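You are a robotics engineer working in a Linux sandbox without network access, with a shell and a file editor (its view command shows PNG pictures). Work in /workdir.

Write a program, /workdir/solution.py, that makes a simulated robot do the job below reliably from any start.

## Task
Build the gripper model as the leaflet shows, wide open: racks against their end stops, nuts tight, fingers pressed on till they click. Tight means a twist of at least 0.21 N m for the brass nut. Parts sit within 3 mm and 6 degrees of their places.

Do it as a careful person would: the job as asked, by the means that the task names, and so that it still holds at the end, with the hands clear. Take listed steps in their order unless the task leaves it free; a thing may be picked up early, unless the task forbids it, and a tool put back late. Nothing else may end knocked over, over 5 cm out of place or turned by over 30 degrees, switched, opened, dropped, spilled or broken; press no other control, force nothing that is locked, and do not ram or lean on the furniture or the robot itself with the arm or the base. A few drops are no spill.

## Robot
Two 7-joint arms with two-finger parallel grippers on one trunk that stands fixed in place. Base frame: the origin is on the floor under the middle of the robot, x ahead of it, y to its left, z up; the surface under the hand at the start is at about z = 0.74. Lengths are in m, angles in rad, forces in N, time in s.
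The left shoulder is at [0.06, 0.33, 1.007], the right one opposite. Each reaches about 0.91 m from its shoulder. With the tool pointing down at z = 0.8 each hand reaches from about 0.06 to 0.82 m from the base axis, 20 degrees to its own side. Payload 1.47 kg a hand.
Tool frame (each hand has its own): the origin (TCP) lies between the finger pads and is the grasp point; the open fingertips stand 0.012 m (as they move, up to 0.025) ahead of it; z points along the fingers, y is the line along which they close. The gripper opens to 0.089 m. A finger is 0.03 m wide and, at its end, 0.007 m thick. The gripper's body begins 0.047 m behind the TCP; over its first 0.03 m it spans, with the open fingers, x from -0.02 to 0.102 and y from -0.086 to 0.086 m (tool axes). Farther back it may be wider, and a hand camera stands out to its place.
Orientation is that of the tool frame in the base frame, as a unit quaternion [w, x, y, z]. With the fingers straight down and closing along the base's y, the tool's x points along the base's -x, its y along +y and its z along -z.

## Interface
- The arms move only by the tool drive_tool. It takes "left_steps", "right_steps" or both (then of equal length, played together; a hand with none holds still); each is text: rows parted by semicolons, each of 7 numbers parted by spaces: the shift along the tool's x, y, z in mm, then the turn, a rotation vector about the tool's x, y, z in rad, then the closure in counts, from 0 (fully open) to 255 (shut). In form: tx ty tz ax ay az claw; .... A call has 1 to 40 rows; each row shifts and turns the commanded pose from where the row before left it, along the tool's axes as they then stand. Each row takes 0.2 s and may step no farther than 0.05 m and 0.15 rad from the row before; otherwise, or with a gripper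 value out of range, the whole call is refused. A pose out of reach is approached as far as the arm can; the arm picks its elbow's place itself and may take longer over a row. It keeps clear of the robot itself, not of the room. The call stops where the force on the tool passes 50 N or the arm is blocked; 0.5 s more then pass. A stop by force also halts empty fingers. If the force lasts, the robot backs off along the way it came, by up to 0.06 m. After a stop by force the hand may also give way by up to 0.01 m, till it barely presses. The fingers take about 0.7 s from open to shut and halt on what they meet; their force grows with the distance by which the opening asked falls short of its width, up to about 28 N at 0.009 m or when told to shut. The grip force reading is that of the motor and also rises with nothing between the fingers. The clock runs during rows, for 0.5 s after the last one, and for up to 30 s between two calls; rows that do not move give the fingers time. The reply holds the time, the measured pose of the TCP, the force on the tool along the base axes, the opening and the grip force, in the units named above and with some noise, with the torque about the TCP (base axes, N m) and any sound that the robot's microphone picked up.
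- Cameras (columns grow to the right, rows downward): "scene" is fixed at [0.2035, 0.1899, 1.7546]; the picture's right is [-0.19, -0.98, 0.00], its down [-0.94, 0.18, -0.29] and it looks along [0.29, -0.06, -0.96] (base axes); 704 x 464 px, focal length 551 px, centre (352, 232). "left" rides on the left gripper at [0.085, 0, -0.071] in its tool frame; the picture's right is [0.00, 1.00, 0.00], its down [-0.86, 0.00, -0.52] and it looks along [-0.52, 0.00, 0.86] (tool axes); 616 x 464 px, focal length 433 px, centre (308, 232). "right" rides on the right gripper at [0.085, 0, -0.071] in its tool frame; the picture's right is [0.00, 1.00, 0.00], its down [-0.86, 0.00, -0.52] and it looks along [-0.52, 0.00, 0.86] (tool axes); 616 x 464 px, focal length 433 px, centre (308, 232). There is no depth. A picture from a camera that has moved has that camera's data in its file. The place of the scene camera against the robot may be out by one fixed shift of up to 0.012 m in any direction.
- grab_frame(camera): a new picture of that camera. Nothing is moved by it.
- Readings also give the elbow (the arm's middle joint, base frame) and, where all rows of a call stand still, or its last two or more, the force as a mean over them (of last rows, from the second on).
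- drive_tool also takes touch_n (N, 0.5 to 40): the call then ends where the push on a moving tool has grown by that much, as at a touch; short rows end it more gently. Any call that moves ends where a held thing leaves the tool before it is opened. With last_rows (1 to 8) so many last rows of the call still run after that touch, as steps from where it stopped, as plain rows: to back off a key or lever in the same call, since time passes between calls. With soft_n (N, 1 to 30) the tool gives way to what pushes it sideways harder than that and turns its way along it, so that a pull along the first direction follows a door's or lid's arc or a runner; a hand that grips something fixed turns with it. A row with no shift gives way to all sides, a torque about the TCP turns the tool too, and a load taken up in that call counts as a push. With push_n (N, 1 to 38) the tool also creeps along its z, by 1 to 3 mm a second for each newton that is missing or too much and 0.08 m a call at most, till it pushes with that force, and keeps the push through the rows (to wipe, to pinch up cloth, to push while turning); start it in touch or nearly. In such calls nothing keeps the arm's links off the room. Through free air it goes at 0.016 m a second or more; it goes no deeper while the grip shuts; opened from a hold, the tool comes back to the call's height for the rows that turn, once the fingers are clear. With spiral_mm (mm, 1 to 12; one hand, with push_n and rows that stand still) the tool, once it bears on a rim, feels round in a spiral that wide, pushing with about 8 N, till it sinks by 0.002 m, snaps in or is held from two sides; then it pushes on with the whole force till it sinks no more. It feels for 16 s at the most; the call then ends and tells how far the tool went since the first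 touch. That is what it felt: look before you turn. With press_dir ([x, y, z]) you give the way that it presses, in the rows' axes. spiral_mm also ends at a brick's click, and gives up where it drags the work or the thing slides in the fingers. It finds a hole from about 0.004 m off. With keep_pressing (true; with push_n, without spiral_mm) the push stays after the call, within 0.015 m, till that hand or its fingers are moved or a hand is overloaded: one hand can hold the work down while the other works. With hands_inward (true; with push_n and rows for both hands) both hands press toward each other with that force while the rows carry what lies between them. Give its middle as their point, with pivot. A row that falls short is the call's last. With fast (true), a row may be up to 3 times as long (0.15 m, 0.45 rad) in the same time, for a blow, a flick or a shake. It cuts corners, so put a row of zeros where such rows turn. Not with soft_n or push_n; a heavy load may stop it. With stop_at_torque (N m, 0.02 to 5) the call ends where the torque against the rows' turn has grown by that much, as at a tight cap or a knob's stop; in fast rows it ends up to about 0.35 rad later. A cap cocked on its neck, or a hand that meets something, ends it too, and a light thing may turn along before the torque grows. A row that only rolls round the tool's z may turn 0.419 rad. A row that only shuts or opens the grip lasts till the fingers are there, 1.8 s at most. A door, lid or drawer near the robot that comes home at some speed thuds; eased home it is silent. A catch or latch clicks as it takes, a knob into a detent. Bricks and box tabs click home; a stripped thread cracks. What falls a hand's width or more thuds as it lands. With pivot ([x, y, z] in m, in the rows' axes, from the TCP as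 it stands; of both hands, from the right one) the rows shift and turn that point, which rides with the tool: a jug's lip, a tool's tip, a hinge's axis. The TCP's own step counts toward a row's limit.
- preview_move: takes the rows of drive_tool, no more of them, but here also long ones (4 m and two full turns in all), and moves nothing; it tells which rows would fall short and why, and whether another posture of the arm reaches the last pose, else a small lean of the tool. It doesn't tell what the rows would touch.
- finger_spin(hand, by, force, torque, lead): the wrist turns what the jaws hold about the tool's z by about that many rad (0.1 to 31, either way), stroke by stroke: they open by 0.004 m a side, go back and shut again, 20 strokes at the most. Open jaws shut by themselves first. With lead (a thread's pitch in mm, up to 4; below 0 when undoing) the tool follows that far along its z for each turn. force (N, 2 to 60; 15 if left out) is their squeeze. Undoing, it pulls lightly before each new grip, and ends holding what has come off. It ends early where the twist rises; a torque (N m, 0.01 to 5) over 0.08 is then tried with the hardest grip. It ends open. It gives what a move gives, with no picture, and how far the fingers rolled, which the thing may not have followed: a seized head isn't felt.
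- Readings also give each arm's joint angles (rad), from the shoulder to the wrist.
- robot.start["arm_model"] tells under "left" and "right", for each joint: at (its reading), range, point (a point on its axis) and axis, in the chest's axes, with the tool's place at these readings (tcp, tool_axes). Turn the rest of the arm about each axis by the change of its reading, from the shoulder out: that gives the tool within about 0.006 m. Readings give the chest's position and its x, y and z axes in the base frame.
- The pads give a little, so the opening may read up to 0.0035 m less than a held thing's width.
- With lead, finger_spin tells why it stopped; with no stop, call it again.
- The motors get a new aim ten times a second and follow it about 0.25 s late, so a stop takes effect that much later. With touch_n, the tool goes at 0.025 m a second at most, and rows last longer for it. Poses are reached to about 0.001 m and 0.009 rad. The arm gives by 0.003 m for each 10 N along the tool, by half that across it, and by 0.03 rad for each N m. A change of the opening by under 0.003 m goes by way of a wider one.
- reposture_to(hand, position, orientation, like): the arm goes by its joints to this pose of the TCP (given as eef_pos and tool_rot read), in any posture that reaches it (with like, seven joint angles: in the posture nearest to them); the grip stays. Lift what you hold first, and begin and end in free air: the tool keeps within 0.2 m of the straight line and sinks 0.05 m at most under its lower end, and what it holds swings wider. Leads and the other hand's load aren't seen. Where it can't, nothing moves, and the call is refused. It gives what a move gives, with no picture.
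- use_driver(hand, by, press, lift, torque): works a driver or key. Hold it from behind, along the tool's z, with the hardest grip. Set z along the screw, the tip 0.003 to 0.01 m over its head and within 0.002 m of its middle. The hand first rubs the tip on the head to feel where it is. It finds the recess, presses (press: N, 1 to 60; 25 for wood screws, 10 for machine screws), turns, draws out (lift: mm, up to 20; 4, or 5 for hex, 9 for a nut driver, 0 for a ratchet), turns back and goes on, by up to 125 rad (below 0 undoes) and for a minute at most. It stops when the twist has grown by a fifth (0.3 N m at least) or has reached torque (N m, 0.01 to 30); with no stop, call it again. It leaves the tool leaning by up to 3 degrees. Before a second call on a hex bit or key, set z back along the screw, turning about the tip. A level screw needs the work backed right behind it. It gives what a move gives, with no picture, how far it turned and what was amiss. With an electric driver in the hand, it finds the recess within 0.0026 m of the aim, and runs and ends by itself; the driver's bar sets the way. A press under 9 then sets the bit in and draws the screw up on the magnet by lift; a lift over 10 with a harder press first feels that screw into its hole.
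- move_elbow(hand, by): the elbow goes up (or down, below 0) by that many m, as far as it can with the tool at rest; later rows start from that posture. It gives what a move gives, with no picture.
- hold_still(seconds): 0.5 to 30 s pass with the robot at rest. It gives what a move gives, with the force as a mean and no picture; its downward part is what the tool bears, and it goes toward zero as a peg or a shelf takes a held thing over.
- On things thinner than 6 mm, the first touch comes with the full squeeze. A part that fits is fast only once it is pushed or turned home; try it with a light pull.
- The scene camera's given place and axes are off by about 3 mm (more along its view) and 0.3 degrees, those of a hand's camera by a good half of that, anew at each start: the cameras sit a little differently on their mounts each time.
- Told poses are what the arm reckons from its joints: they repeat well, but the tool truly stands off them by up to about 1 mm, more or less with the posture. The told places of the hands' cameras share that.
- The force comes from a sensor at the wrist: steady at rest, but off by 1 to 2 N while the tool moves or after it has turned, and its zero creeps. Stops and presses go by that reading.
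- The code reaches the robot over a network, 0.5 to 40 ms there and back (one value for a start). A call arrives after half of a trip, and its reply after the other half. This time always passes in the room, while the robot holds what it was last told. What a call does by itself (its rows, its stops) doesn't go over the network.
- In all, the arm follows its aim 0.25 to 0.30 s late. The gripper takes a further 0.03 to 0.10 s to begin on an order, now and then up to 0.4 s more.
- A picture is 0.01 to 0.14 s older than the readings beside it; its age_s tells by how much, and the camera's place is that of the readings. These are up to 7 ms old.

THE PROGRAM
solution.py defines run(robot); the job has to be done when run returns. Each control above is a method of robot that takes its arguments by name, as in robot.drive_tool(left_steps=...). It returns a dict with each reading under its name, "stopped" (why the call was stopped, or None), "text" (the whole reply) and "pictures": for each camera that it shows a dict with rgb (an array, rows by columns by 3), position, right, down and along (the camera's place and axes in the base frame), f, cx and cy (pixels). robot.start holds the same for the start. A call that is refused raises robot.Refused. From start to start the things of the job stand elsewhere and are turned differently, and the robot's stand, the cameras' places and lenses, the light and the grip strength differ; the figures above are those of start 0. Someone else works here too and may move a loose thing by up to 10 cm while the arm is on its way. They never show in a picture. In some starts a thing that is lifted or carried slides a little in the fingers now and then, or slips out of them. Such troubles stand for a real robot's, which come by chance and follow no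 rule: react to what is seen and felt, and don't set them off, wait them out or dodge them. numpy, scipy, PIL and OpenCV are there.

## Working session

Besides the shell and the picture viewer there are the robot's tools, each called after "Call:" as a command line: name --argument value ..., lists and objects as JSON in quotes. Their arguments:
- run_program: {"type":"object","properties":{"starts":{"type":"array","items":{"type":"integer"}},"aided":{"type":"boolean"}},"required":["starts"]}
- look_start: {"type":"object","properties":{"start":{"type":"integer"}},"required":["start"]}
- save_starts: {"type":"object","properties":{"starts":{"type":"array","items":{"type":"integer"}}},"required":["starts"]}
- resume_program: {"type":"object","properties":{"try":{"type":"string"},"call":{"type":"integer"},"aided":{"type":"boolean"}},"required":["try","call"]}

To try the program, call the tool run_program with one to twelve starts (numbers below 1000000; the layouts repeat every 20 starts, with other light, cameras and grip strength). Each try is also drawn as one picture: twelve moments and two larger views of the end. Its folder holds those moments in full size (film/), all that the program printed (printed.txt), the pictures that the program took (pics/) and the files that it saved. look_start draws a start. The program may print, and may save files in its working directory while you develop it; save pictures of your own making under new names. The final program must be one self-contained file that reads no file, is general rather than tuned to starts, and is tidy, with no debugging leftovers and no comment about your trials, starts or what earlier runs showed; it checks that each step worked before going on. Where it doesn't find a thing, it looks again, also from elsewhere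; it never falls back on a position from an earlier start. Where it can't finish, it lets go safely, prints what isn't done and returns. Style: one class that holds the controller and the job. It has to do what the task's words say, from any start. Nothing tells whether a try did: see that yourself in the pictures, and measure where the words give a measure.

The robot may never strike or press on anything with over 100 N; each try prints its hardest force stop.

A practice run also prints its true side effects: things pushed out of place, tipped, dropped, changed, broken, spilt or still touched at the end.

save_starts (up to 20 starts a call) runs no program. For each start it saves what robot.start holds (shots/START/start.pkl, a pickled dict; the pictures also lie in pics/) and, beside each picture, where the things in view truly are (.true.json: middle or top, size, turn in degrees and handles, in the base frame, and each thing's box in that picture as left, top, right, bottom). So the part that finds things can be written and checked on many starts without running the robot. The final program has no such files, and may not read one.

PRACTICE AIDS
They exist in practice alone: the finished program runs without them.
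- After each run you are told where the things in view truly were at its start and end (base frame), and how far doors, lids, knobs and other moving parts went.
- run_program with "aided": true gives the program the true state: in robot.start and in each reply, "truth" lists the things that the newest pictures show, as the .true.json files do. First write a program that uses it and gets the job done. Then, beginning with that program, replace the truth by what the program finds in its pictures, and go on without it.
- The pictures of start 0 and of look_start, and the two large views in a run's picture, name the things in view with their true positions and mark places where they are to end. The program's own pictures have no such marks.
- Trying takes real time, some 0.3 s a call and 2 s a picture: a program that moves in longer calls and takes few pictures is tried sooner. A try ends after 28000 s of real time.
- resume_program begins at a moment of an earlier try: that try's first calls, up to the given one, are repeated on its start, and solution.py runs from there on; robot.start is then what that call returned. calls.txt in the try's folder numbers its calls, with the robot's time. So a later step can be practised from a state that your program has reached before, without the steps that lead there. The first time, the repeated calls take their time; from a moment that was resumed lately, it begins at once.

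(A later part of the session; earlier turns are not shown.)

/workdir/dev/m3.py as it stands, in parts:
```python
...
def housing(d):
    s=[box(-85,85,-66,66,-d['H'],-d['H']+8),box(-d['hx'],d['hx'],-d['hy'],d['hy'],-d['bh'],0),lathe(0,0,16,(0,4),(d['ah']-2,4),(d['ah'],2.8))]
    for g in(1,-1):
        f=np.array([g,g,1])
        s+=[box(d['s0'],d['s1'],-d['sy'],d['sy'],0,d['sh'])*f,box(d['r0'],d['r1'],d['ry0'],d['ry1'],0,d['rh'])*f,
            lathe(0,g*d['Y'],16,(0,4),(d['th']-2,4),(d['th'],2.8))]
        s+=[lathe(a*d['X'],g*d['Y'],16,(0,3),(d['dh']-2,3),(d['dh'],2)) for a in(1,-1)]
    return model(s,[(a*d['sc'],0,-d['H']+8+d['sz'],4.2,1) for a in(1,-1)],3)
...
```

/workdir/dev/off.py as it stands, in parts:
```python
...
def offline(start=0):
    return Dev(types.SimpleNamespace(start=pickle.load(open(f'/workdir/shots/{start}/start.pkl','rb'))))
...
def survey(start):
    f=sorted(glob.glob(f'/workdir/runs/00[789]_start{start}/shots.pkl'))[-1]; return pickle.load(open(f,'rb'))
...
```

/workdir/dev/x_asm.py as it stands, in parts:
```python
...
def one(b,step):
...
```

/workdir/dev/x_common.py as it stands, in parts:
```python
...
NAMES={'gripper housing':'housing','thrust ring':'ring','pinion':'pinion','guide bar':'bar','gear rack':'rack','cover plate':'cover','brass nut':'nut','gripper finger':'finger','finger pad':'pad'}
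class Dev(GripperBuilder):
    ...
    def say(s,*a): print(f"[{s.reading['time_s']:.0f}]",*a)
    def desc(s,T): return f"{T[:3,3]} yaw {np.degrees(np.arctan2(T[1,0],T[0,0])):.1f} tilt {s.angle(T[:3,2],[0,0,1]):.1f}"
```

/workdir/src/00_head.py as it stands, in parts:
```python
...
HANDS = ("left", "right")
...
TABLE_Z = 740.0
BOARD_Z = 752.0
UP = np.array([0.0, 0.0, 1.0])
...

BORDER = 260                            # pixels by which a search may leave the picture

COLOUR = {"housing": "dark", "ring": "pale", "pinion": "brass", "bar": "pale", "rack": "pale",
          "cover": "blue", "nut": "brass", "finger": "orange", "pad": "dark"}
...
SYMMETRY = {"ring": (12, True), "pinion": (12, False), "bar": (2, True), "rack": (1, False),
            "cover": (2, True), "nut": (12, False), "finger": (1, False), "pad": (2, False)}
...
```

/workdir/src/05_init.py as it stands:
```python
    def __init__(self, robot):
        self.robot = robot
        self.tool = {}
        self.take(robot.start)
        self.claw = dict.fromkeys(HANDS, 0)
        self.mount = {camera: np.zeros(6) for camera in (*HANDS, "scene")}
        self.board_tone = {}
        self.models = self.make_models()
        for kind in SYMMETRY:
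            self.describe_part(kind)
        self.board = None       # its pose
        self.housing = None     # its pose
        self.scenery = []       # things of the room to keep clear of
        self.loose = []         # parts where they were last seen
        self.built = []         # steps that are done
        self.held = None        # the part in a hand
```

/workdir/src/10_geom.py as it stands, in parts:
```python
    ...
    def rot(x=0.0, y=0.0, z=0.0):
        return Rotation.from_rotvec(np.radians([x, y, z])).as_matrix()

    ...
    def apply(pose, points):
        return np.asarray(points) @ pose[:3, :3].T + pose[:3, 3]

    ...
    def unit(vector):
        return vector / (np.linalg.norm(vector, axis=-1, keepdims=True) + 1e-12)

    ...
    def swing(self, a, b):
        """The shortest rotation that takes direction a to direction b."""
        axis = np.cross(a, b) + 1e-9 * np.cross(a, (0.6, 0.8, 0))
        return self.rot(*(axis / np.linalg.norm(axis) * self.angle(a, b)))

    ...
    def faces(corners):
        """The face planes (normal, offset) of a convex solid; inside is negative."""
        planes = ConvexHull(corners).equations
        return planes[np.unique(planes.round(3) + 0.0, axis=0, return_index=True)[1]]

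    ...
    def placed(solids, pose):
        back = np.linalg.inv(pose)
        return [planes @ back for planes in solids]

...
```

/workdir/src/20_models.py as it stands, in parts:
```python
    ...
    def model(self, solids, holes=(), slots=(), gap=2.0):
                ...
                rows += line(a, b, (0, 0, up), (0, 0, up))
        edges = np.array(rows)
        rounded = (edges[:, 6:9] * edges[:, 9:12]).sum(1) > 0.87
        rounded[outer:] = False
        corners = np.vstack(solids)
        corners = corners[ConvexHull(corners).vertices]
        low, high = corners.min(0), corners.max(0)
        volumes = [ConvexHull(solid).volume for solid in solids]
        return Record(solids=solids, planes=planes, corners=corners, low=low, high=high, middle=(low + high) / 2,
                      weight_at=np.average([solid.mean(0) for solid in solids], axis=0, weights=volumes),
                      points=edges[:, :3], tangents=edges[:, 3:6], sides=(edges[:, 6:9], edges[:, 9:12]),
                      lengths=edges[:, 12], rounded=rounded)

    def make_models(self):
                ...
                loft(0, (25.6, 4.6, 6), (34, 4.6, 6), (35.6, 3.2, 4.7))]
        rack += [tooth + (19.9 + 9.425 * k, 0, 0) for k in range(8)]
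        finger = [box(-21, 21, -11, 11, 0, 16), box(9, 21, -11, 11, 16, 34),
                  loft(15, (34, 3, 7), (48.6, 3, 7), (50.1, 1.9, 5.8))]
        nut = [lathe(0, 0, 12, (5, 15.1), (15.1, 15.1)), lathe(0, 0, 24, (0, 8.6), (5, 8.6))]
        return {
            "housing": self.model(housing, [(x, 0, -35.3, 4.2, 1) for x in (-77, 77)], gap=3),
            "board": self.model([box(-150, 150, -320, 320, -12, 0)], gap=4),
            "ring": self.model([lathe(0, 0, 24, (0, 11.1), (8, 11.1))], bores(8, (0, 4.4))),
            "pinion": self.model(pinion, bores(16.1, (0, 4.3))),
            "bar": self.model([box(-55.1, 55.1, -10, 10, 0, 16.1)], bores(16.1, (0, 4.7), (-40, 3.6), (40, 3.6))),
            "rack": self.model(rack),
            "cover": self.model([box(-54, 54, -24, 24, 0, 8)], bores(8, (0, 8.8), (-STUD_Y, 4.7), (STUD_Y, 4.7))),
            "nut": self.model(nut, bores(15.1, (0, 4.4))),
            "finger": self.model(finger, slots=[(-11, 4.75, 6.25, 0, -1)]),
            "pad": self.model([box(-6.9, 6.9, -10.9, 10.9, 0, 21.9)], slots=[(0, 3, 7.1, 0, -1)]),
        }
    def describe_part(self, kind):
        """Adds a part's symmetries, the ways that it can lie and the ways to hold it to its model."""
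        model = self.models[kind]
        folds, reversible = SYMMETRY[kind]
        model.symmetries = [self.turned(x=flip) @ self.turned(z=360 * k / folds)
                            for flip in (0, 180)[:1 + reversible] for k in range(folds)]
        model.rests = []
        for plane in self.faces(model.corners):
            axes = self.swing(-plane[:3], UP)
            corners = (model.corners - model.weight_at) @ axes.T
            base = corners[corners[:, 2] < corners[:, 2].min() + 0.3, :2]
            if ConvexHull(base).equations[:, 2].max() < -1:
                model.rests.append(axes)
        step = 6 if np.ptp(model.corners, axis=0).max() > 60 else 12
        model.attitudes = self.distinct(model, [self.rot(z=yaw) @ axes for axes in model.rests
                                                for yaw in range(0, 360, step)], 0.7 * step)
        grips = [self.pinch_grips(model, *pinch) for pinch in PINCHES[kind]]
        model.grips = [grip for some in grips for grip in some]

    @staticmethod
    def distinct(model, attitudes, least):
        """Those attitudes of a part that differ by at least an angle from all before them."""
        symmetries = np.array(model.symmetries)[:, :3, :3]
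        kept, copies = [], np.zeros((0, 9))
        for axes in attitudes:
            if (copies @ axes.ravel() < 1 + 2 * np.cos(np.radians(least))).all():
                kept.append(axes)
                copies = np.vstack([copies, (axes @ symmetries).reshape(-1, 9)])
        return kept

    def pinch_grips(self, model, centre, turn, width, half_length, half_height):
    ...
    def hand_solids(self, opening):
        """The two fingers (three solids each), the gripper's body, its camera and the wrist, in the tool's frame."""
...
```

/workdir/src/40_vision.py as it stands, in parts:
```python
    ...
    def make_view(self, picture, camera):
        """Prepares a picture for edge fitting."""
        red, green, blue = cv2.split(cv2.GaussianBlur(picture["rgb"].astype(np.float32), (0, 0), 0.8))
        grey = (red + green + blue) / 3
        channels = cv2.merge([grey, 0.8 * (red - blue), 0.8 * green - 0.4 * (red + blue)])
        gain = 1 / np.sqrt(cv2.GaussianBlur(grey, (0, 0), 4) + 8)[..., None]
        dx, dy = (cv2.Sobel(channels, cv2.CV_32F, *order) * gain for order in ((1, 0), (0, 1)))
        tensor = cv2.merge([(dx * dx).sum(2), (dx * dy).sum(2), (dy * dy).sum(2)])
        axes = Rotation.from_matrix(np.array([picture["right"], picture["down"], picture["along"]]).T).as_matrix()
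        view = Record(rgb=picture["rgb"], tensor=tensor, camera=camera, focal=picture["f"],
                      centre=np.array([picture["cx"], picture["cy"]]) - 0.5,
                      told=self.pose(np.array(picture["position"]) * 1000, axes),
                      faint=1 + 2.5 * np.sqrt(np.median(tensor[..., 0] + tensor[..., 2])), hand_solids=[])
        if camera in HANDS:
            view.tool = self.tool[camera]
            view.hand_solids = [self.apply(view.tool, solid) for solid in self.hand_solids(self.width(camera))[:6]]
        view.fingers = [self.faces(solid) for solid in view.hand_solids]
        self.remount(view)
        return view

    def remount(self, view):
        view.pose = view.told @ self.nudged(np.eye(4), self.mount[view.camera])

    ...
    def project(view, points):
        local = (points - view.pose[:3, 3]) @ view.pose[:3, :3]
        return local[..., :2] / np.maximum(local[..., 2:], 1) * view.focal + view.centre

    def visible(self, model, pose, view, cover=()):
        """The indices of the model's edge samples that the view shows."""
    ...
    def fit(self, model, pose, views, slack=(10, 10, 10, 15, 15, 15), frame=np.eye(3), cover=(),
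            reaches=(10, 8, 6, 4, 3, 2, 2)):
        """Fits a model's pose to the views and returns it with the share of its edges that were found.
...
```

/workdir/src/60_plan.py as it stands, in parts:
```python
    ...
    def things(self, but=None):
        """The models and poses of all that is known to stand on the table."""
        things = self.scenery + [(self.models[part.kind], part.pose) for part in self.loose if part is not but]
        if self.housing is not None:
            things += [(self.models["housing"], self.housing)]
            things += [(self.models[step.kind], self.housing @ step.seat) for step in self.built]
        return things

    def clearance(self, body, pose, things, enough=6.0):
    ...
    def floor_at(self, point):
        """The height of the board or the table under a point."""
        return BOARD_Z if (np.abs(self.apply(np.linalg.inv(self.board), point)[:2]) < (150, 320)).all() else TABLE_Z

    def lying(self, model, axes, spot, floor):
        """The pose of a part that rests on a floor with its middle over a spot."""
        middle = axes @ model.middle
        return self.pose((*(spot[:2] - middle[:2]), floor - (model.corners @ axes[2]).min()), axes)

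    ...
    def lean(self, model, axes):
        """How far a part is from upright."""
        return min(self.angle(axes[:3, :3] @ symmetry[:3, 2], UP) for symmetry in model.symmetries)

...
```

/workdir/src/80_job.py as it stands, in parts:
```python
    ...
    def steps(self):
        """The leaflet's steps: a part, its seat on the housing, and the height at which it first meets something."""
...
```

View /workdir/v/a.png

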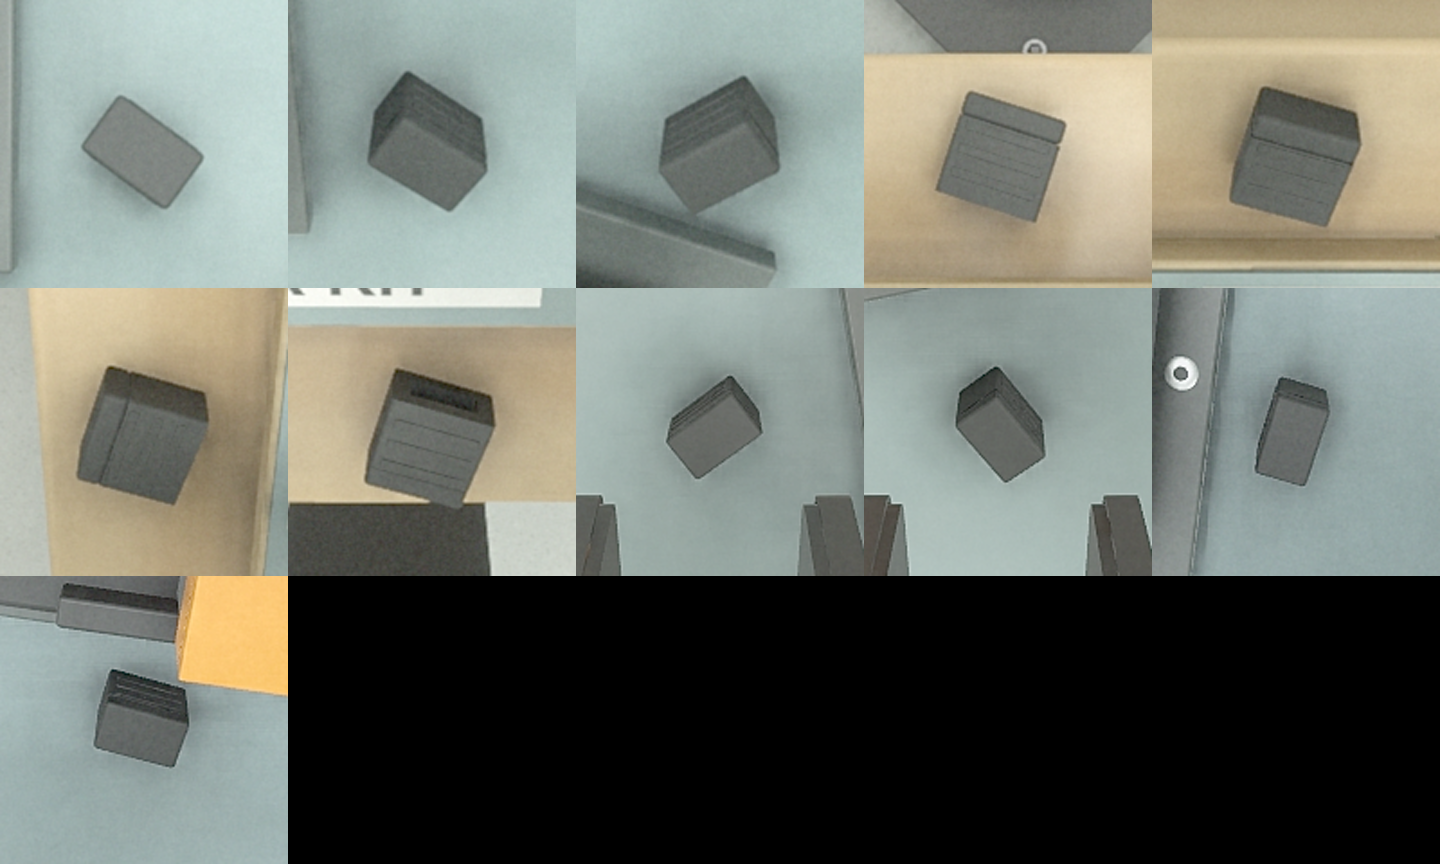

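```bash
cd /workdir; cp -r src src_old1; cat > src/50_find.py <<'E'

    # --------------------------------------------------------------- recognition

    @staticmethod
    def rise(values, low, high):
        return np.clip((values - low) / (high - low), 0, 1)

    @staticmethod
    def tones(rgb):
        """Lightness, warmth and greenness of each pixel, as logarithms."""
        red, green, blue = cv2.split(np.log(cv2.GaussianBlur(rgb.astype(np.float32), (0, 0), 0.9) + 6))
        return cv2.merge([(red + green + blue) / 3, red - blue, green - (red + blue) / 2])

    def sample(self, view, image, points):
        """An image's values at the points; not a number outside it."""
        pixels = self.project(view, points).astype(np.float32)
        return cv2.remap(image, pixels, None, cv2.INTER_NEAREST, borderValue=(np.nan,) * 3)

    def ray(self, view, pixels):
        local = np.concatenate([(pixels - view.centre) / view.focal, np.ones_like(pixels[..., :1])], -1)
        return self.unit(local @ view.pose[:3, :3].T)

    def on_level(self, view, pixels, z):
        """Where the rays through pixels meet a level plane."""
        rays, eye = self.ray(view, np.asarray(pixels, float)), view.pose[:3, 3]
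        return eye + rays * (z - eye[2]) / np.minimum(rays[..., 2:], -0.05)

    def silhouette(self, view, solids, pose, margin=0, corner=0, shape=None):
        """The mask of placed solids, in the picture or in a window of it."""
        mask = np.zeros(view.rgb.shape[:2] if shape is None else shape, np.uint8)
        pixels = np.round((self.project(view, self.apply(pose, np.vstack(solids))) - corner) * 8)
        pixels = np.clip(pixels, -1e5, 1e5).astype(np.int32)
        for points in np.split(pixels, np.cumsum([len(solid) for solid in solids])[:-1]):
            outline = cv2.convexHull(points)
            cv2.fillConvexPoly(mask, outline, 1, shift=3)
            if margin:
                cv2.polylines(mask, [outline], True, 1, 2 * margin, shift=3)
        return mask

    def colour(self, view):
        """Adds maps of the kit's colours to a view, judged against the board as this camera sees it."""
        tones = self.tones(view.rgb)
        if view.camera not in self.board_tone:
            grid = self.apply(self.board, [list(product(range(-140, 141, 10), range(-310, 311, 10), [0]))])
            seen = self.sample(view, tones, grid)[0]
            seen = seen[np.abs(seen[:, 0] - np.nanpercentile(seen[:, 0], 65)) < 0.25]
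            self.board_tone[view.camera] = np.median(seen, 0)
        light, warm, green = cv2.split(tones - self.board_tone[view.camera])
        ground = (np.abs(light) < 0.4) & (np.abs(green) < 0.04) & (np.abs(np.abs(warm - 0.3) - 0.3) < 0.1)
        light = light - (np.median(light[ground]) if ground.any() else 0)
        rise = self.rise
        neutral = rise(warm, 0.47, 0.37) * rise(warm, -0.15, -0.05)
        strong = rise(warm, 0.76, 0.95)
        yellow = rise(green / np.maximum(warm, 0.5), 0.15, 0.22)
        view.maps = {
            "pale": neutral * np.maximum(rise(light, 0.13, 0.25), rise(green, -0.025, -0.05) * rise(light, -0.4, -0.2)),
            "dark": rise(light, -0.32, -0.5) * neutral * rise(green, 0.12, 0.06),
            "blue": rise(warm, -0.18, -0.33),
            "orange": strong * (1 - 0.8 * yellow),
            "brass": strong * (0.2 + 0.8 * yellow)}
        view.maps["any"] = np.max([*view.maps.values(), strong, rise(green, 0.08, 0.14)], 0)
        self.blank(view, view.of_fingers, view.maps)
        return view

    @staticmethod
    def blank(view, mask, colours):
        for colour in colours:
            view.maps[colour][mask > 0] = UNDECIDED

    def open_table(self, points):
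        """Which points of the table's level lie on it, near the board and not behind the leaflet."""
        x, y, _ = np.moveaxis(self.apply(np.linalg.inv(self.board), points), -1, 0)
        free = (x > self.front_edge) & (x < 300) & (np.abs(y) < 500)
        if self.leaflet is not None:
            x, y, _ = np.moveaxis(self.apply(np.linalg.inv(self.leaflet), points), -1, 0)
            free &= (x < -2) | (np.abs(y) > 215 + 0.3 * x)
        return free

    def confine(self, view):
        """Leaves undecided in a view's maps what lies off the open table."""
        high, wide = view.rgb.shape[:2]
        pixels = np.dstack(np.meshgrid(np.arange(0.5, wide, 2), np.arange(0.5, high, 2)))
        outside = ~self.open_table(self.on_level(view, pixels, TABLE_Z))
        self.blank(view, cv2.resize(outside.astype(np.uint8), (wide, high)), view.maps)
        return view

    def explain(self, views, kind, pose):
        """Takes a known thing out of the views' maps."""
        for view in views:
            self.blank(view, self.silhouette(view, self.models[kind].solids, pose, 3), (COLOUR[kind], "any"))

    @staticmethod
    def plan_points(z):
        x, y = np.meshgrid(np.arange(*PLAN_X, CELL), np.arange(*PLAN_Y, CELL), indexing="ij")
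        return np.dstack([x, y, np.full_like(x, z)]).astype(float)

    def from_above(self, views, images, z):
        """Merges images of the views into one plan of a level, undecided where none shows it."""
        points = self.plan_points(z)
        layers = np.array([self.sample(view, np.where(view.of_fingers, np.nan, image).astype(np.float32), points)
                           for view, image in zip(views, images)])
        return ((np.nansum(layers, 0) + 0.01 * UNDECIDED) / (np.isfinite(layers).sum(0) + 0.01)).astype(np.float32)

    def find_slab(self, plan, z, inner, outer, yaws):
        """The pose at which a rectangle stands out most from a rim round it in a plan, and by how much."""
        reach = int(np.hypot(*np.abs(outer).reshape(2, 2).max(1)) / CELL)
        padded = cv2.copyMakeBorder(plan, *[reach] * 4, cv2.BORDER_CONSTANT, value=UNDECIDED)
        cells = np.dstack(np.mgrid[-reach:reach + 1, -reach:reach + 1]) * CELL
        found = []
        for yaw in yaws:
            x, y = np.moveaxis(cells @ self.rot(z=yaw)[:2, :2], -1, 0)
            inside, around = ((x0 < x) & (x < x1) & (y0 < y) & (y < y1) for x0, x1, y0, y1 in (inner, outer))
            rim = around & ~inside
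            kernel = (inside / inside.sum() - rim / rim.sum()).astype(np.float32)
            _, best, _, (column, row) = cv2.minMaxLoc(cv2.matchTemplate(padded, kernel, cv2.TM_CCORR))
            found.append((best, self.pose((PLAN_X[0] + CELL * row, PLAN_Y[0] + CELL * column, z), self.rot(z=yaw))))
        return max(found, key=lambda one: one[0])

    def wood(self, views, z):
        """A plan of where the warm wood of the table shows."""
        images = []
        for view in views:
            warm = self.tones(view.rgb)[..., 1]
            middle = np.percentile(warm, (15, 90)).mean()
            images.append(self.rise(warm, middle - 0.1, middle + 0.1))
        return self.from_above(views, images, z)

    def find_board(self, views):
        contrast, pose = self.find_slab(1 - self.wood(views, BOARD_Z), BOARD_Z, (-150, 150, -320, 320),
                                        (-170, 170, -340, 340), range(-15, 16, 3))
        pose, score = self.fit(self.models["board"], pose, views, (8, 8, 0.1, 0.01, 0.01, 3))
        self.say("board", self.desc(pose), round(contrast, 2), round(score, 2))  # dbg
        return pose if contrast > 0.5 else None

    def find_surroundings(self, views):
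        """Finds the table's front edge and the foot of the leaflet."""
        x, y, _ = np.moveaxis(self.apply(np.linalg.inv(self.board), self.plan_points(TABLE_Z)), -1, 0)
        wood = self.wood(views, TABLE_Z)
        self.front_edge = next((edge for edge in range(-160, -300, -CELL)
                                if wood[(np.abs(x - edge + 4) < 2) & (np.abs(y) < 320)].mean() < 0.4), -300)
        pale = self.from_above(views, [view.maps["pale"] for view in views], TABLE_Z) * (x > 100)
        contrast, pose = self.find_slab(pale, TABLE_Z, (0, 12, -210, 210), (-10, 12, -240, 240), range(-30, 31, 2))
        self.leaflet = pose if contrast > 0.3 else None
        self.say("edge", self.front_edge, "leaflet", self.desc(pose), round(contrast, 2))  # dbg

    def find_housing(self, views):
        level = BOARD_Z + 46
        dark = self.from_above(views, [view.maps["dark"] for view in views], level - 20)
        contrast, pose = self.find_slab(dark, level, (-80, 80, -62, 62), (-105, 105, -87, 87), range(0, 180, 6))
        pose, score = self.fit(self.assembly(), pose, views, (8, 8, 0.5, 0.1, 0.1, 6), reaches=(12, 10, 8, 6, 4, 3, 2))
        self.say("housing", self.desc(pose), round(contrast, 2), round(score, 2))  # dbg
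        return pose if contrast > 0.25 else None

    def find_clutter(self, views):
        """Blocks for the unknown things beside the board."""
        points = self.plan_points(TABLE_Z + 7)
        beside = (np.abs(self.apply(np.linalg.inv(self.board), points)[..., :2]) > (154, 324)).any(-1)
        mask = (self.from_above(views, [view.maps["any"] for view in views], TABLE_Z + 7) > 0.6) & beside
        mask = cv2.morphologyEx(mask.astype(np.uint8), cv2.MORPH_OPEN, np.ones((4, 4), np.uint8))
        count, labels = cv2.connectedComponents(mask)
        clutter = []
        for label in range(1, count):
            cells = points[labels == label]
            outline = cells[ConvexHull(cells[:, :2]).vertices]
            height = np.clip(0.4 * CELL * np.sqrt(len(cells)), 14, 50)
            clutter.append(self.model([np.vstack([outline - 7 * UP, outline + (height - 7) * UP])], gap=5))
        return clutter

    def match_outline(self, kind, pose, view, reach):
        """Slides a silhouette over its colour's map; returns the best contrast and the pixel of its middle there."""
        model, values = self.models[kind], view.maps[COLOUR[kind]]
        pixels = self.project(view, self.apply(pose, np.vstack([model.middle, model.corners])))
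        low, high = pixels.min(0).astype(int) - 6, pixels.max(0).astype(int) + 7
        if (high - low).max() > 600:
            return 0.0, pixels[0]
        shift = np.float32([[1, 0, reach - low[0]], [0, 1, reach - low[1]]])
        window = cv2.warpAffine(values, shift, high - low + 2 * reach, flags=cv2.INTER_NEAREST, borderValue=UNDECIDED)
        inside = self.silhouette(view, model.solids, pose, corner=low, shape=(high - low)[::-1])
        rim = cv2.dilate(inside, np.ones((9, 9), np.uint8)) - inside
        kernel = (inside / inside.sum() - rim / rim.sum()).astype(np.float32)
        _, best, _, at = cv2.minMaxLoc(cv2.matchTemplate(window, kernel, cv2.TM_CCORR))
        return best, pixels[0] + at - reach

    def propose(self, kind, axes, spot, radius, views):
        """Where near a spot a part so turned suits its colour best in the views, and how well."""
        model = self.models[kind]
        pose = self.lying(model, axes, spot, spot[2])
        middle = self.apply(pose, model.middle)
        normal, right, contrast = np.diag([1e-4, 1e-4, 0.01]), np.zeros(3), 0
        for view in views:
            eye = view.pose[:3, 3] - middle
            best, pixel = self.match_outline(kind, pose, view, int(radius * view.focal / np.linalg.norm(eye)))
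            ray = self.ray(view, pixel)
            across = best ** 2 * (np.eye(3) - np.outer(ray, ray))
            normal, right, contrast = normal + across, right + across @ eye, contrast + best
        return contrast, self.pose(np.linalg.solve(normal, right)) @ pose

    def judge(self, kind, pose, views, slack, cover, reaches=(8, 6, 4, 3, 2, 2)):
        """Fits a part from a guess; the score counts its edges and its colour alike."""
        pose, edges = self.fit(self.models[kind], pose, views, slack, cover=cover, reaches=reaches)
        contrasts = sorted(self.match_outline(kind, pose, view, 1)[0] for view in views)
        return Record(kind=kind, pose=pose, score=(edges + np.mean(contrasts[-2:])) / 2, views=views)

    def tippings(self, kind, spot):
        """The turns by which a part at a spot may be tipped over the board's edge."""
        model, local = self.models[kind], self.apply(np.linalg.inv(self.board), spot)[:2]
        near = np.abs(np.abs(local) - (150, 320)) < np.max(model.high - model.low) / 2 + 6
        edges = [np.cross(UP, self.board[:3, axis]) * np.sign(local[axis]) for axis in np.nonzero(near)[0]]
        return [self.rot(*edge * angle) for edge in edges for angle in (20, 40, 58)]

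    def recognise(self, kind, spot, radius, searched, views, cover, tries):
        """The best fit of a kind of part near a spot; it is laid flat on its floor unless that suits it worse."""
        model, best = self.models[kind], Record(score=0)
        for turns in ([np.eye(3)], self.tippings(kind, spot)):
            options = [max((self.propose(kind, turn @ axes, spot, radius, searched) for axes in rest),
                           key=lambda option: option[0]) for turn in turns for rest in model.attitudes]
            for _, pose in sorted(options, key=lambda option: -option[0])[:tries]:
                seeing = [view for view in views if len(self.visible(model, pose, view)) > 12]
                if seeing:
                    part = self.judge(kind, pose, seeing, (8, 8, 6, 8, 8, 10), cover)
                    best = max(best, part, key=lambda one: one.score)
            if best.score > (0.6 if model.size > 60 else 0.9):
                break
        if not best.score:
            return best
        axes = best.pose[:3, :3]
        axes = self.swing(max((axes @ rest[2] for rest in model.rests), key=lambda up: up[2]), UP) @ axes
        floor = self.floor_at(self.apply(best.pose, model.weight_at))
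        flat = self.judge(kind, self.lying(model, axes, self.centre(best), floor), best.views,
                          (4, 4, 0.3, 0.05, 0.05, 5), cover, (6, 4, 3, 2, 2))
        return flat if flat.score > best.score - 0.05 else best

    def blobs(self, view, colour):
        """Yields the spot, the radius and the area of each unexplained patch of a colour."""
        mask = cv2.morphologyEx((view.maps[colour] > 0.5).astype(np.uint8), cv2.MORPH_OPEN, np.ones((3, 3), np.uint8))
        for x, y, wide, high, pixels in cv2.connectedComponentsWithStats(mask)[2][1:]:
            spot = self.floor_under(view, np.array([x + wide / 2, y + high / 2]))
            scale = np.linalg.norm(view.pose[:3, 3] - spot) / view.focal
            yield spot, max(wide, high) * scale / 2, pixels * scale ** 2

    def floor_under(self, view, pixel):
        """The point on the housing, the board or the table over which a small thing seen at a pixel lies."""
        for level in (self.housing[2, 3], BOARD_Z):
            floor = self.floor_at(self.on_level(view, pixel, level + 8))
            if floor >= level:
                break
        return self.on_level(view, pixel, floor + 8) - 8 * UP

    def cover(self, but=None):
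        """The solids of the kit that may hide something."""
        kit = [(self.models[part.kind], part.pose) for part in self.loose if part is not but]
        return [planes for model, pose in kit + [(self.assembly(), self.housing)]
                for planes in self.placed(model.planes, pose)]

    def spot_parts(self, views, wanted):
        """Looks through wide views for the wanted kinds of part and adds them to the loose ones."""
        wanted, cover = list(wanted), self.cover()
        for least in (0.58, 0.33):
            candidates = []
            for view, colour in product(views, dict.fromkeys(COLOUR[kind] for kind in wanted)):
                for (spot, radius, area), kind in product(self.blobs(view, colour), dict.fromkeys(wanted)):
                    _, width, length = np.sort(self.models[kind].high - self.models[kind].low)
                    tried = [other.score for other in candidates if other.kind == kind and self.apart(other, spot) < 10]
                    if COLOUR[kind] == colour and 0.22 < area / (width * length) < 6 \
                            and len(tried) < 2 and max(tried, default=0) < 0.65:
                        reach = min(max(radius - width / 2, 0) + 10, 70)
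                        part = self.recognise(kind, spot, reach, [view], views, cover, 2)
                        if part.score and not any(self.overlap(part, other) for other in self.decoys if other.kind == kind):
                            candidates.append(part)
            for part in sorted(candidates, key=lambda part: -part.score):
                if part.score > least and part.kind in wanted and not any(self.overlap(part, other) for other in self.loose):
                    wanted.remove(part.kind)
                    self.loose.append(part)
                    self.explain(views, part.kind, part.pose)
        return wanted

    def centre(self, part):
        return self.apply(part.pose, self.models[part.kind].middle)

    def apart(self, part, point):
        return np.linalg.norm((self.centre(part) - point)[:2])

    def overlap(self, part, other):
        """Whether a good share of a part, seen from above, lies on another."""
        points, outline = (self.apply(one.pose, self.models[one.kind].points)[:, :2] for one in (part, other))
        return np.mean(np.linalg.norm(points[::4, None] - outline[::2], axis=2).min(1) < 6) > 0.4
E
python3 - <<'E'
import re
def sub(f,a,b):
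    s=open(f).read(); assert s.count(a)==1,(f,a,s.count(a)); open(f,'w').write(s.replace(a,b))
sub('src/00_head.py','''BORDER = 260                            # pixels by which a search may leave the picture
''','''PLAN_X, PLAN_Y, CELL = (100, 900), (-700, 700), 2     # extent and grain of a plan of the table
UNDECIDED = 0.3                         # value of a colour's map where a view tells nothing
''')
sub('src/05_init.py','''        self.board = None       # its pose
        self.housing = None     # its pose
        self.scenery = []       # things of the room to keep clear of
        self.loose = []         # parts where they were last seen
''','''        self.board = self.housing = self.leaflet = None     # their poses
        self.front_edge = -300  # of the table, from the board's middle
        self.clutter = []       # unknown things to keep clear of
        self.loose = []         # parts where they were last seen
        self.decoys = []        # things that a close look showed not to be the part they seemed
''')
sub('src/20_models.py','''            "ring": self''','''            "leaflet": self.model([np.array([(x, y, z) for x, z in ((0, 0), (140, 268), (200, 0))
                                             for y in (-210, 210)], float)], gap=8),
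            "ring": self''')
sub('src/20_models.py','''low=low, high=high, middle=(low + high) / 2,
''','''low=low, high=high,
                      middle=(low + high) / 2, size=(high - low).max(),
''')
sub('src/20_models.py','''        step = 6 if np.ptp(model.corners, axis=0).max() > 60 else 12
        model.attitudes = self.distinct(model, [self.rot(z=yaw) @ axes for axes in model.rests
                                                for yaw in range(0, 360, step)], 0.7 * step)
''','''        step = 8 if model.size > 60 else 15
        model.attitudes = self.distinct(model, [[self.rot(z=yaw) @ axes for yaw in range(0, 360, step)]
                                                for axes in model.rests], 0.7 * step)
''')
sub('src/20_models.py','''    def distinct(model, attitudes, least):
        """Those attitudes of a part that differ by at least an angle from all before them."""
        symmetries = np.array(model.symmetries)[:, :3, :3]
        kept, copies = [], np.zeros((0, 9))
        for axes in attitudes:
            if (copies @ axes.ravel() < 1 + 2 * np.cos(np.radians(least))).all():
                kept.append(axes)
                copies = np.vstack([copies, (axes @ symmetries).reshape(-1, 9)])
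        return kept
''','''    def distinct(model, groups, least):
        """Those attitudes of a part, in their groups, that differ by at least an angle from all before them."""
        symmetries = np.array(model.symmetries)[:, :3, :3]
        kept, copies = [[] for _ in groups], np.zeros((0, 9))
        for group, attitudes in zip(kept, groups):
            for axes in attitudes:
                if (copies @ axes.ravel() < 1 + 2 * np.cos(np.radians(least))).all():
                    group.append(axes)
                    copies = np.vstack([copies, (axes @ symmetries).reshape(-1, 9)])
        return [group for group in kept if len(group) > (len(groups) > 12) * 5 or len(group) and attitudes is None or True and group]
''')
sub('src/20_models.py','''        return [group for group in kept if len(group) > (len(groups) > 12) * 5 or len(group) and attitudes is None or True and group]
''','''        return [group for group in kept if group]

    def assembly(self):
        """The housing with the parts built onto it, as one model in the housing's frame."""
        members = [(self.models["housing"], np.eye(4))] + [(self.models[step.kind], step.seat) for step in self.built]
        solids = [self.apply(at, solid) for model, at in members for solid in model.solids]
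        corners = np.vstack([self.apply(at, model.corners) for model, at in members])

        def turned(vectors):
            return np.vstack([vectors(model) @ at[:3, :3].T for model, at in members])

        return Record(solids=solids, corners=corners, low=corners.min(0), high=corners.max(0),
                      planes=[planes for model, at in members for planes in self.placed(model.planes, at)],
                      points=np.vstack([self.apply(at, model.points) for model, at in members]),
                      tangents=turned(lambda model: model.tangents),
                      sides=(turned(lambda model: model.sides[0]), turned(lambda model: model.sides[1])),
                      lengths=np.hstack([model.lengths for model, _ in members]),
                      rounded=np.hstack([model.rounded for model, _ in members]))
''')
sub('src/40_vision.py','''                      faint=1 + 2.5 * np.sqrt(np.median(tensor[..., 0] + tensor[..., 2])), hand_solids=[])
        if camera in HANDS:
            view.tool = self.tool[camera]
            view.hand_solids = [self.apply(view.tool, solid) for solid in self.hand_solids(self.width(camera))[:6]]
        view.fingers = [self.faces(solid) for solid in view.hand_solids]
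        self.remount(view)
        return view
''','''                      faint=1 + 2.5 * np.sqrt(np.median(tensor[::3, ::3, 0] + tensor[::3, ::3, 2])),
                      tool=self.tool[camera])
        self.remount(view)
        fingers = self.hand_solids(self.width(camera))[:6]
        view.fingers = self.placed([self.faces(solid) for solid in fingers], view.tool)
        view.of_fingers = self.silhouette(view, fingers, view.tool, 4)
        return view
''')
sub('src/05_init.py','''for camera in (*HANDS, "scene")}''','''for camera in HANDS}''')
sub('src/60_plan.py','''        things = self.scenery + [(self.models[part.kind], part.pose) for part in self.loose if part is not but]
        if self.housing is not None:
            things += [(self.models["housing"], self.housing)]
            things += [(self.models[step.kind], self.housing @ step.seat) for step in self.built]
        return things
''','''        things = [("board", self.board), ("leaflet", self.leaflet), ("housing", self.housing)]
        things += [(part.kind, part.pose) for part in self.loose if part is not but]
        things += [(step.kind, self.housing @ step.seat) for step in self.built]
        return [(self.models[kind], pose) for kind, pose in things if pose is not None] \\
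            + [(model, np.eye(4)) for model in self.clutter]
''')
sub('src/60_plan.py','''        """The height of the board or the table under a point."""
''','''        """The height of the housing, the board or the table under a point."""
        if (np.abs(self.apply(np.linalg.inv(self.housing), point)[:2]) < (70, 54)).all():
            return self.housing[2, 3]
''')
E
cat > dev/d1.py <<'E'
from off import *
import time
b=offline(); print({k:[len(g) for g in b.models[k].attitudes] for k in SYMMETRY})
for st in map(int,sys.argv[1:]):
    D=survey(st); T={n:[t for t in D['things'] if n in t['name']] for n in ('board','housing','leaflet')}
    b.board_tone={}; b.loose=[]; b.leaflet=None; t0=time.time()
    V=[view(b,s) for s in D['shots']]
    b.board=b.find_board([v for v,s in zip(V,D['shots']) if s['tag']=='first'])
    for v in V: b.colour(v)
    b.find_surroundings(V)
    for v in V: b.confine(v)
    b.housing=b.find_housing(V); b.explain(V,'housing',b.housing)
    print('   true',[(n,np.round(t[0]['centre'],3),t[0]['yaw']) for n,t in T.items() if t]); t1=time.time()
    left=b.spot_parts(V,[s.kind for s in b.steps()]); msg=[]
    b.clutter=b.find_clutter(V)
    for p in b.loose:
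        ts=[t for t in D['things'] if NAMES.get(t['name'])==p.kind]
        d,t=min([(np.linalg.norm(np.array(t['centre'])*1000-b.centre(p)),t) for t in ts],key=lambda x:x[0]) if ts else (99,{'tilt':0})
        ln=b.lean(b.models[p.kind],p.pose)
        if d>6 or p.score<.6 or abs(ln-t['tilt']%180)>8: msg.append(f"{p.kind} {p.score:.2f} err {d:.0f} tilt {ln:.0f}/{t['tilt']}")
    print(st,f'{t1-t0:.0f}+{time.time()-t1:.0f}s','missing',left,msg,'clutter',len(b.clutter),flush=True)
E
cd dev; (python3 d1.py 20 21 22 23 24 25 26 27 28 29 > /tmp/a.txt 2>&1 &  python3 d1.py 30 31 32 33 34 35 36 37 38 39 > /tmp/b.txt 2>&1; wait); cat /tmp/a.txt /tmp/b.txt
```

```text
{'ring': [24, 2], 'pinion': [2, 2], 'bar': [22, 22, 22, 1], 'rack': [45, 45, 45, 45, 45], 'cover': [22, 22, 22, 1], 'nut': [24, 2, 2], 'finger': [24, 24, 24, 24, 24, 24], 'pad': [24, 24, 12, 12]}
[0] board [496.7   99.98 751.93] yaw -0.1 tilt 0.0 0.85 0.43
[0] edge -196 leaflet [700. 170. 740.] yaw 6.0 tilt 0.0 0.85
[0] housing [394.31  52.33 792.22] yaw 3.9 tilt 0.4 0.7 0.47
   true [('board', array([0.5 , 0.1 , 0.75]), -90.0), ('housing', array([0.4 , 0.05, 0.79]), 3.0), ('leaflet', array([0.8 , 0.18, 0.87]), -83.0)]
20 1+19s missing [] ['nut 0.74 err 4 tilt 15/0', 'bar 0.62 err 6 tilt 65/90'] clutter 7
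[0] board [398.11  -1.94 751.55] yaw 0.2 tilt 0.0 0.86 0.35
[0] edge -198 leaflet [608. -24. 740.] yaw 0.0 tilt 0.0 0.84
[0] housing [483.31  46.72 798.31] yaw 99.5 tilt 0.1 0.81 0.61
   true [('board', array([0.4 , 0.  , 0.75]), -90.0), ('housing', array([0.48, 0.05, 0.79]), -80.0)]
21 1+26s missing [] ['nut 0.58 err 3 tilt 90/90'] clutter 8
[0] board [498.83  48.79 751.83] yaw -0.1 tilt 0.0 0.92 0.57
[0] edge -198 leaflet [718.  84. 740.] yaw 6.0 tilt 0.0 0.63
[0] housing [473.17  48.31 797.  ] yaw 89.9 tilt 0.1 0.8 0.52
   true [('board', array([0.5 , 0.05, 0.75]), -90.0), ('housing', array([0.47, 0.05, 0.79]), -90.0), ('leaflet', array([0.81, 0.09, 0.87]), -83.0)]
22 1+25s missing [] ['ring 0.66 err 533 tilt 63/0'] clutter 7
[0] board [401.66  48.45 751.55] yaw 0.3 tilt 0.0 0.9 0.39
[0] edge -198 leaflet [618.  60. 740.] yaw 2.0 tilt 0.0 0.85
[0] housing [339.21  76.62 800.06] yaw 90.2 tilt 0.2 0.77 0.45
   true [('board', array([0.4 , 0.05, 0.75]), -90.0), ('housing', array([0.34, 0.08, 0.79]), 90.0), ('leaflet', array([0.71, 0.06, 0.87]), -88.0)]
23 1+21s missing [] ['pinion 0.65 err 9 tilt 177/0', 'pad 0.58 err 2 tilt 0/0'] clutter 9
[0] board [450.04  50.15 751.64] yaw 0.2 tilt 0.0 0.88 0.56
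[0] edge -198 leaflet [672.  88. 740.] yaw 6.0 tilt 0.0 0.79
[0] housing [424.57  49.26 794.33] yaw 89.8 tilt 0.3 0.79 0.4
   true [('board', array([0.45, 0.05, 0.75]), -90.0), ('housing', array([0.42, 0.05, 0.79]), -90.0), ('leaflet', array([0.77, 0.1 , 0.87]), -83.0)]
24 1+25s missing [] ['pad 0.65 err 6 tilt 2/0', 'pinion 0.59 err 2 tilt 0/0', 'ring 0.57 err 76 tilt 85/50'] clutter 8
[0] board [398.9  -53.09 751.73] yaw -0.1 tilt 0.0 0.77 0.56
[0] edge -198 leaflet [602.  10. 740.] yaw 0.0 tilt 0.0 0.9
[0] housing [307.56 -22.44 798.82] yaw 69.7 tilt 0.2 0.76 0.44
   true [('board', array([ 0.4 , -0.05,  0.75]), -90.0), ('housing', array([ 0.31, -0.02,  0.79]), 70.0), ('leaflet', array([0.7 , 0.01, 0.87]), -90.0)]
25 1+19s missing [] [] clutter 10
[0] board [401.15  50.68 751.59] yaw 0.1 tilt 0.0 0.92 0.43
[0] edge -198 leaflet [596.  52. 740.] yaw -4.0 tilt 0.0 0.71
[0] housing [423.72  30.3  798.25] yaw 86.9 tilt 0.1 0.78 0.38
   true [('board', array([0.4 , 0.05, 0.75]), -90.0), ('housing', array([0.42, 0.03, 0.79]), -94.0), ('leaflet', array([0.69, 0.04, 0.87]), -93.0)]
26 1+27s missing [] ['pinion 0.65 err 8 tilt 174/0', 'pad 0.65 err 2 tilt 90/0'] clutter 8
[0] board [500.37 150.4  752.07] yaw 0.1 tilt 0.0 0.86 0.48
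[0] edge -198 leaflet [696. 142. 740.] yaw -4.0 tilt 0.0 0.71
[0] housing [474.42 150.86 797.05] yaw 91.1 tilt 0.2 0.76 0.38
   true [('board', array([0.5 , 0.15, 0.75]), -90.0), ('housing', array([0.47, 0.15, 0.79]), -90.0), ('leaflet', array([0.79, 0.14, 0.87]), -95.0)]
27 1+25s missing [] ['nut 0.81 err 18 tilt 16/0'] clutter 6
[0] board [501.27 148.19 751.82] yaw -0.1 tilt 0.0 0.82 0.38
[0] edge -198 leaflet [708. 236. 740.] yaw 2.0 tilt 0.0 0.8
[0] housing [474.66 150.72 794.19] yaw 90.0 tilt 0.1 0.8 0.55
   true [('board', array([0.5 , 0.15, 0.75]), -90.0), ('housing', array([0.47, 0.15, 0.79]), -90.0), ('leaflet', array([0.81, 0.24, 0.87]), -87.0)]
28 1+28s missing [] ['bar 0.76 err 5 tilt 21/0', 'pad 0.70 err 1 tilt 90/0', 'ring 0.66 err 543 tilt 64/49', 'nut 0.58 err 3 tilt 12/0'] clutter 7
[0] board [499.27  99.1  751.54] yaw 0.0 tilt 0.0 0.88 0.54
[0] edge -198 leaflet [728.  80. 740.] yaw 2.0 tilt 0.0 0.41
[0] housing [474.3  100.76 799.47] yaw 89.9 tilt 0.1 0.77 0.6
   true [('board', array([0.5 , 0.1 , 0.75]), -90.0), ('housing', array([0.47, 0.1 , 0.79]), -90.0)]
29 1+21s missing [] ['pad 0.76 err 1 tilt 90/0', 'bar 0.74 err 2 tilt 10/0', 'pad 0.61 err 2 tilt 0/90'] clutter 7
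{'ring': [24, 2], 'pinion': [2, 2], 'bar': [22, 22, 22, 1], 'rack': [45, 45, 45, 45, 45], 'cover': [22, 22, 22, 1], 'nut': [24, 2, 2], 'finger': [24, 24, 24, 24, 24, 24], 'pad': [24, 24, 12, 12]}
[0] board [448.2  100.74 751.61] yaw -0.1 tilt 0.0 0.79 0.5
[0] edge -198 leaflet [664. 132. 740.] yaw -4.0 tilt 0.0 0.87
[0] housing [358.87 108.41 799.17] yaw 178.1 tilt 0.5 0.73 0.49
   true [('board', array([0.45, 0.1 , 0.75]), -90.0), ('housing', array([0.36, 0.11, 0.79]), -2.0), ('leaflet', array([0.76, 0.12, 0.87]), -93.0)]
30 1+23s missing [] ['pad 0.72 err 0 tilt 180/0', 'nut 0.72 err 5 tilt 9/0', 'pad 0.69 err 2 tilt 90/0', 'nut 0.60 err 5 tilt 174/0'] clutter 8
[0] board [397.87  98.08 751.72] yaw -0.1 tilt 0.0 0.82 0.4
[0] edge -196 leaflet [618. 202. 740.] yaw -6.0 tilt 0.0 0.79
[0] housing [373.38  99.52 794.48] yaw 90.0 tilt 0.1 0.73 0.44
   true [('board', array([0.4 , 0.1 , 0.75]), -90.0), ('housing', array([0.38, 0.1 , 0.79]), -90.0), ('leaflet', array([0.71, 0.19, 0.87]), -95.0)]
31 1+30s missing [] ['pad 0.77 err 5 tilt 91/0', 'pinion 0.62 err 8 tilt 176/0', 'nut 0.58 err 2 tilt 180/0', 'pad 0.55 err 2 tilt 90/0'] clutter 8
[0] board [550.63   0.72 751.39] yaw -0.2 tilt 0.0 0.89 0.38
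[0] edge -198 leaflet [768. 358. 740.] yaw 2.0 tilt 0.0 0.31
[0] housing [491.14 -15.92 798.01] yaw 133.2 tilt 0.1 0.76 0.51
   true [('board', array([0.55, 0.  , 0.75]), -90.0), ('housing', array([ 0.49, -0.02,  0.79]), -47.0), ('leaflet', array([ 0.87, -0.01,  0.87]), -90.0)]
32 1+16s missing [] ['pad 0.74 err 2 tilt 90/0', 'pad 0.68 err 0 tilt 90/0'] clutter 6
[0] board [498.69  52.86 751.87] yaw -0.1 tilt 0.0 0.88 0.29
[0] edge -194 leaflet [716.  56. 740.] yaw -6.0 tilt 0.0 0.7
[0] housing [412.58  73.04 796.42] yaw 135.0 tilt 0.1 0.77 0.54
   true [('board', array([0.5 , 0.05, 0.75]), -90.0), ('housing', array([0.41, 0.07, 0.79]), -45.0), ('leaflet', array([0.81, 0.05, 0.87]), -95.0)]
33 1+21s missing [] ['nut 0.78 err 4 tilt 14/0', 'pad 0.70 err 4 tilt 19/90'] clutter 6
[0] board [502.71   5.76 752.03] yaw -0.4 tilt 0.0 0.85 0.3
[0] edge -196 leaflet [728.  24. 740.] yaw 2.0 tilt 0.0 0.36
[0] housing [480.14   3.45 797.63] yaw 89.8 tilt 0.3 0.76 0.43
   true [('board', array([0.5 , 0.  , 0.75]), -90.0), ('housing', array([0.47, 0.  , 0.79]), -90.0), ('leaflet', array([0.82, 0.02, 0.87]), -88.0)]
34 1+25s missing [] ['bar 0.83 err 6 tilt 0/0', 'ring 0.80 err 6 tilt 14/0', 'nut 0.73 err 7 tilt 0/0', 'finger 0.73 err 6 tilt 0/0', 'pad 0.59 err 5 tilt 90/90', 'nut 0.56 err 279 tilt 104/0'] clutter 9
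[0] board [551.97  -2.15 751.97] yaw 0.2 tilt 0.0 0.9 0.65
[0] edge -198 leaflet [754.  30. 740.] yaw 2.0 tilt 0.0 0.71
[0] housing [510.41 -38.7  796.85] yaw 93.7 tilt 0.3 0.79 0.53
   true [('board', array([0.55, 0.  , 0.75]), -90.0), ('housing', array([ 0.51, -0.04,  0.79]), 94.0), ('leaflet', array([0.85, 0.03, 0.87]), -87.0)]
35 1+28s missing [] ['nut 0.78 err 4 tilt 9/0', 'nut 0.70 err 7 tilt 7/0', 'finger 0.70 err 6 tilt 1/0', 'pinion 0.67 err 6 tilt 18/18'] clutter 6
[0] board [449.84   1.81 751.82] yaw 0.3 tilt 0.0 0.85 0.45
[0] edge -198 leaflet [668.  24. 740.] yaw 0.0 tilt 0.0 0.8
[0] housing [391.9   15.38 796.63] yaw 103.2 tilt 0.3 0.77 0.47
   true [('board', array([0.45, 0.  , 0.75]), -90.0), ('housing', array([0.39, 0.01, 0.79]), 103.0), ('leaflet', array([0.76, 0.02, 0.87]), -90.0)]
36 1+20s missing [] ['nut 0.77 err 5 tilt 17/0', 'bar 0.66 err 6 tilt 77/0'] clutter 8
[0] board [498.28  51.54 751.67] yaw 0.1 tilt 0.0 0.91 0.3
[0] edge -196 leaflet [710.  50. 740.] yaw 4.0 tilt 0.0 0.83
[0] housing [448.04  93.28 796.13] yaw 3.5 tilt 0.1 0.81 0.58
   true [('board', array([0.5 , 0.05, 0.75]), -90.0), ('housing', array([0.45, 0.09, 0.79]), 4.0), ('leaflet', array([0.81, 0.06, 0.87]), -87.0)]
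37 1+18s missing ['pinion'] ['ring 0.84 err 7 tilt 11/0', 'nut 0.77 err 8 tilt 8/0', 'nut 0.62 err 174 tilt 12/0', 'pad 0.60 err 1 tilt 90/0'] clutter 9
[0] board [549.28  50.35 751.92] yaw -0.3 tilt 0.0 0.86 0.5
[0] edge -198 leaflet [762. 102. 740.] yaw 2.0 tilt 0.0 0.29
[0] housing [482.    -9.8  797.62] yaw 174.5 tilt 0.2 0.79 0.43
   true [('board', array([0.55, 0.05, 0.75]), -90.0), ('housing', array([ 0.48, -0.01,  0.79]), 175.0), ('leaflet', array([0.87, 0.1 , 0.87]), -81.0)]
38 1+16s missing [] ['bar 0.66 err 11 tilt 0/11'] clutter 6
[0] board [549.11  98.22 751.54] yaw 0.2 tilt 0.0 0.83 0.31
[0] edge -196 leaflet [766. 462. 740.] yaw 2.0 tilt 0.0 0.34
[0] housing [438.8  138.77 797.27] yaw 89.3 tilt 0.4 0.75 0.51
   true [('board', array([0.55, 0.1 , 0.75]), -90.0), ('housing', array([0.44, 0.14, 0.79]), 89.0), ('leaflet', array([0.87, 0.17, 0.87]), -93.0)]
39 1+20s missing ['pinion'] ['pad 0.72 err 0 tilt 90/0', 'nut 0.61 err 226 tilt 180/55', 'nut 0.59 err 2 tilt 47/46'] clutter 6
```

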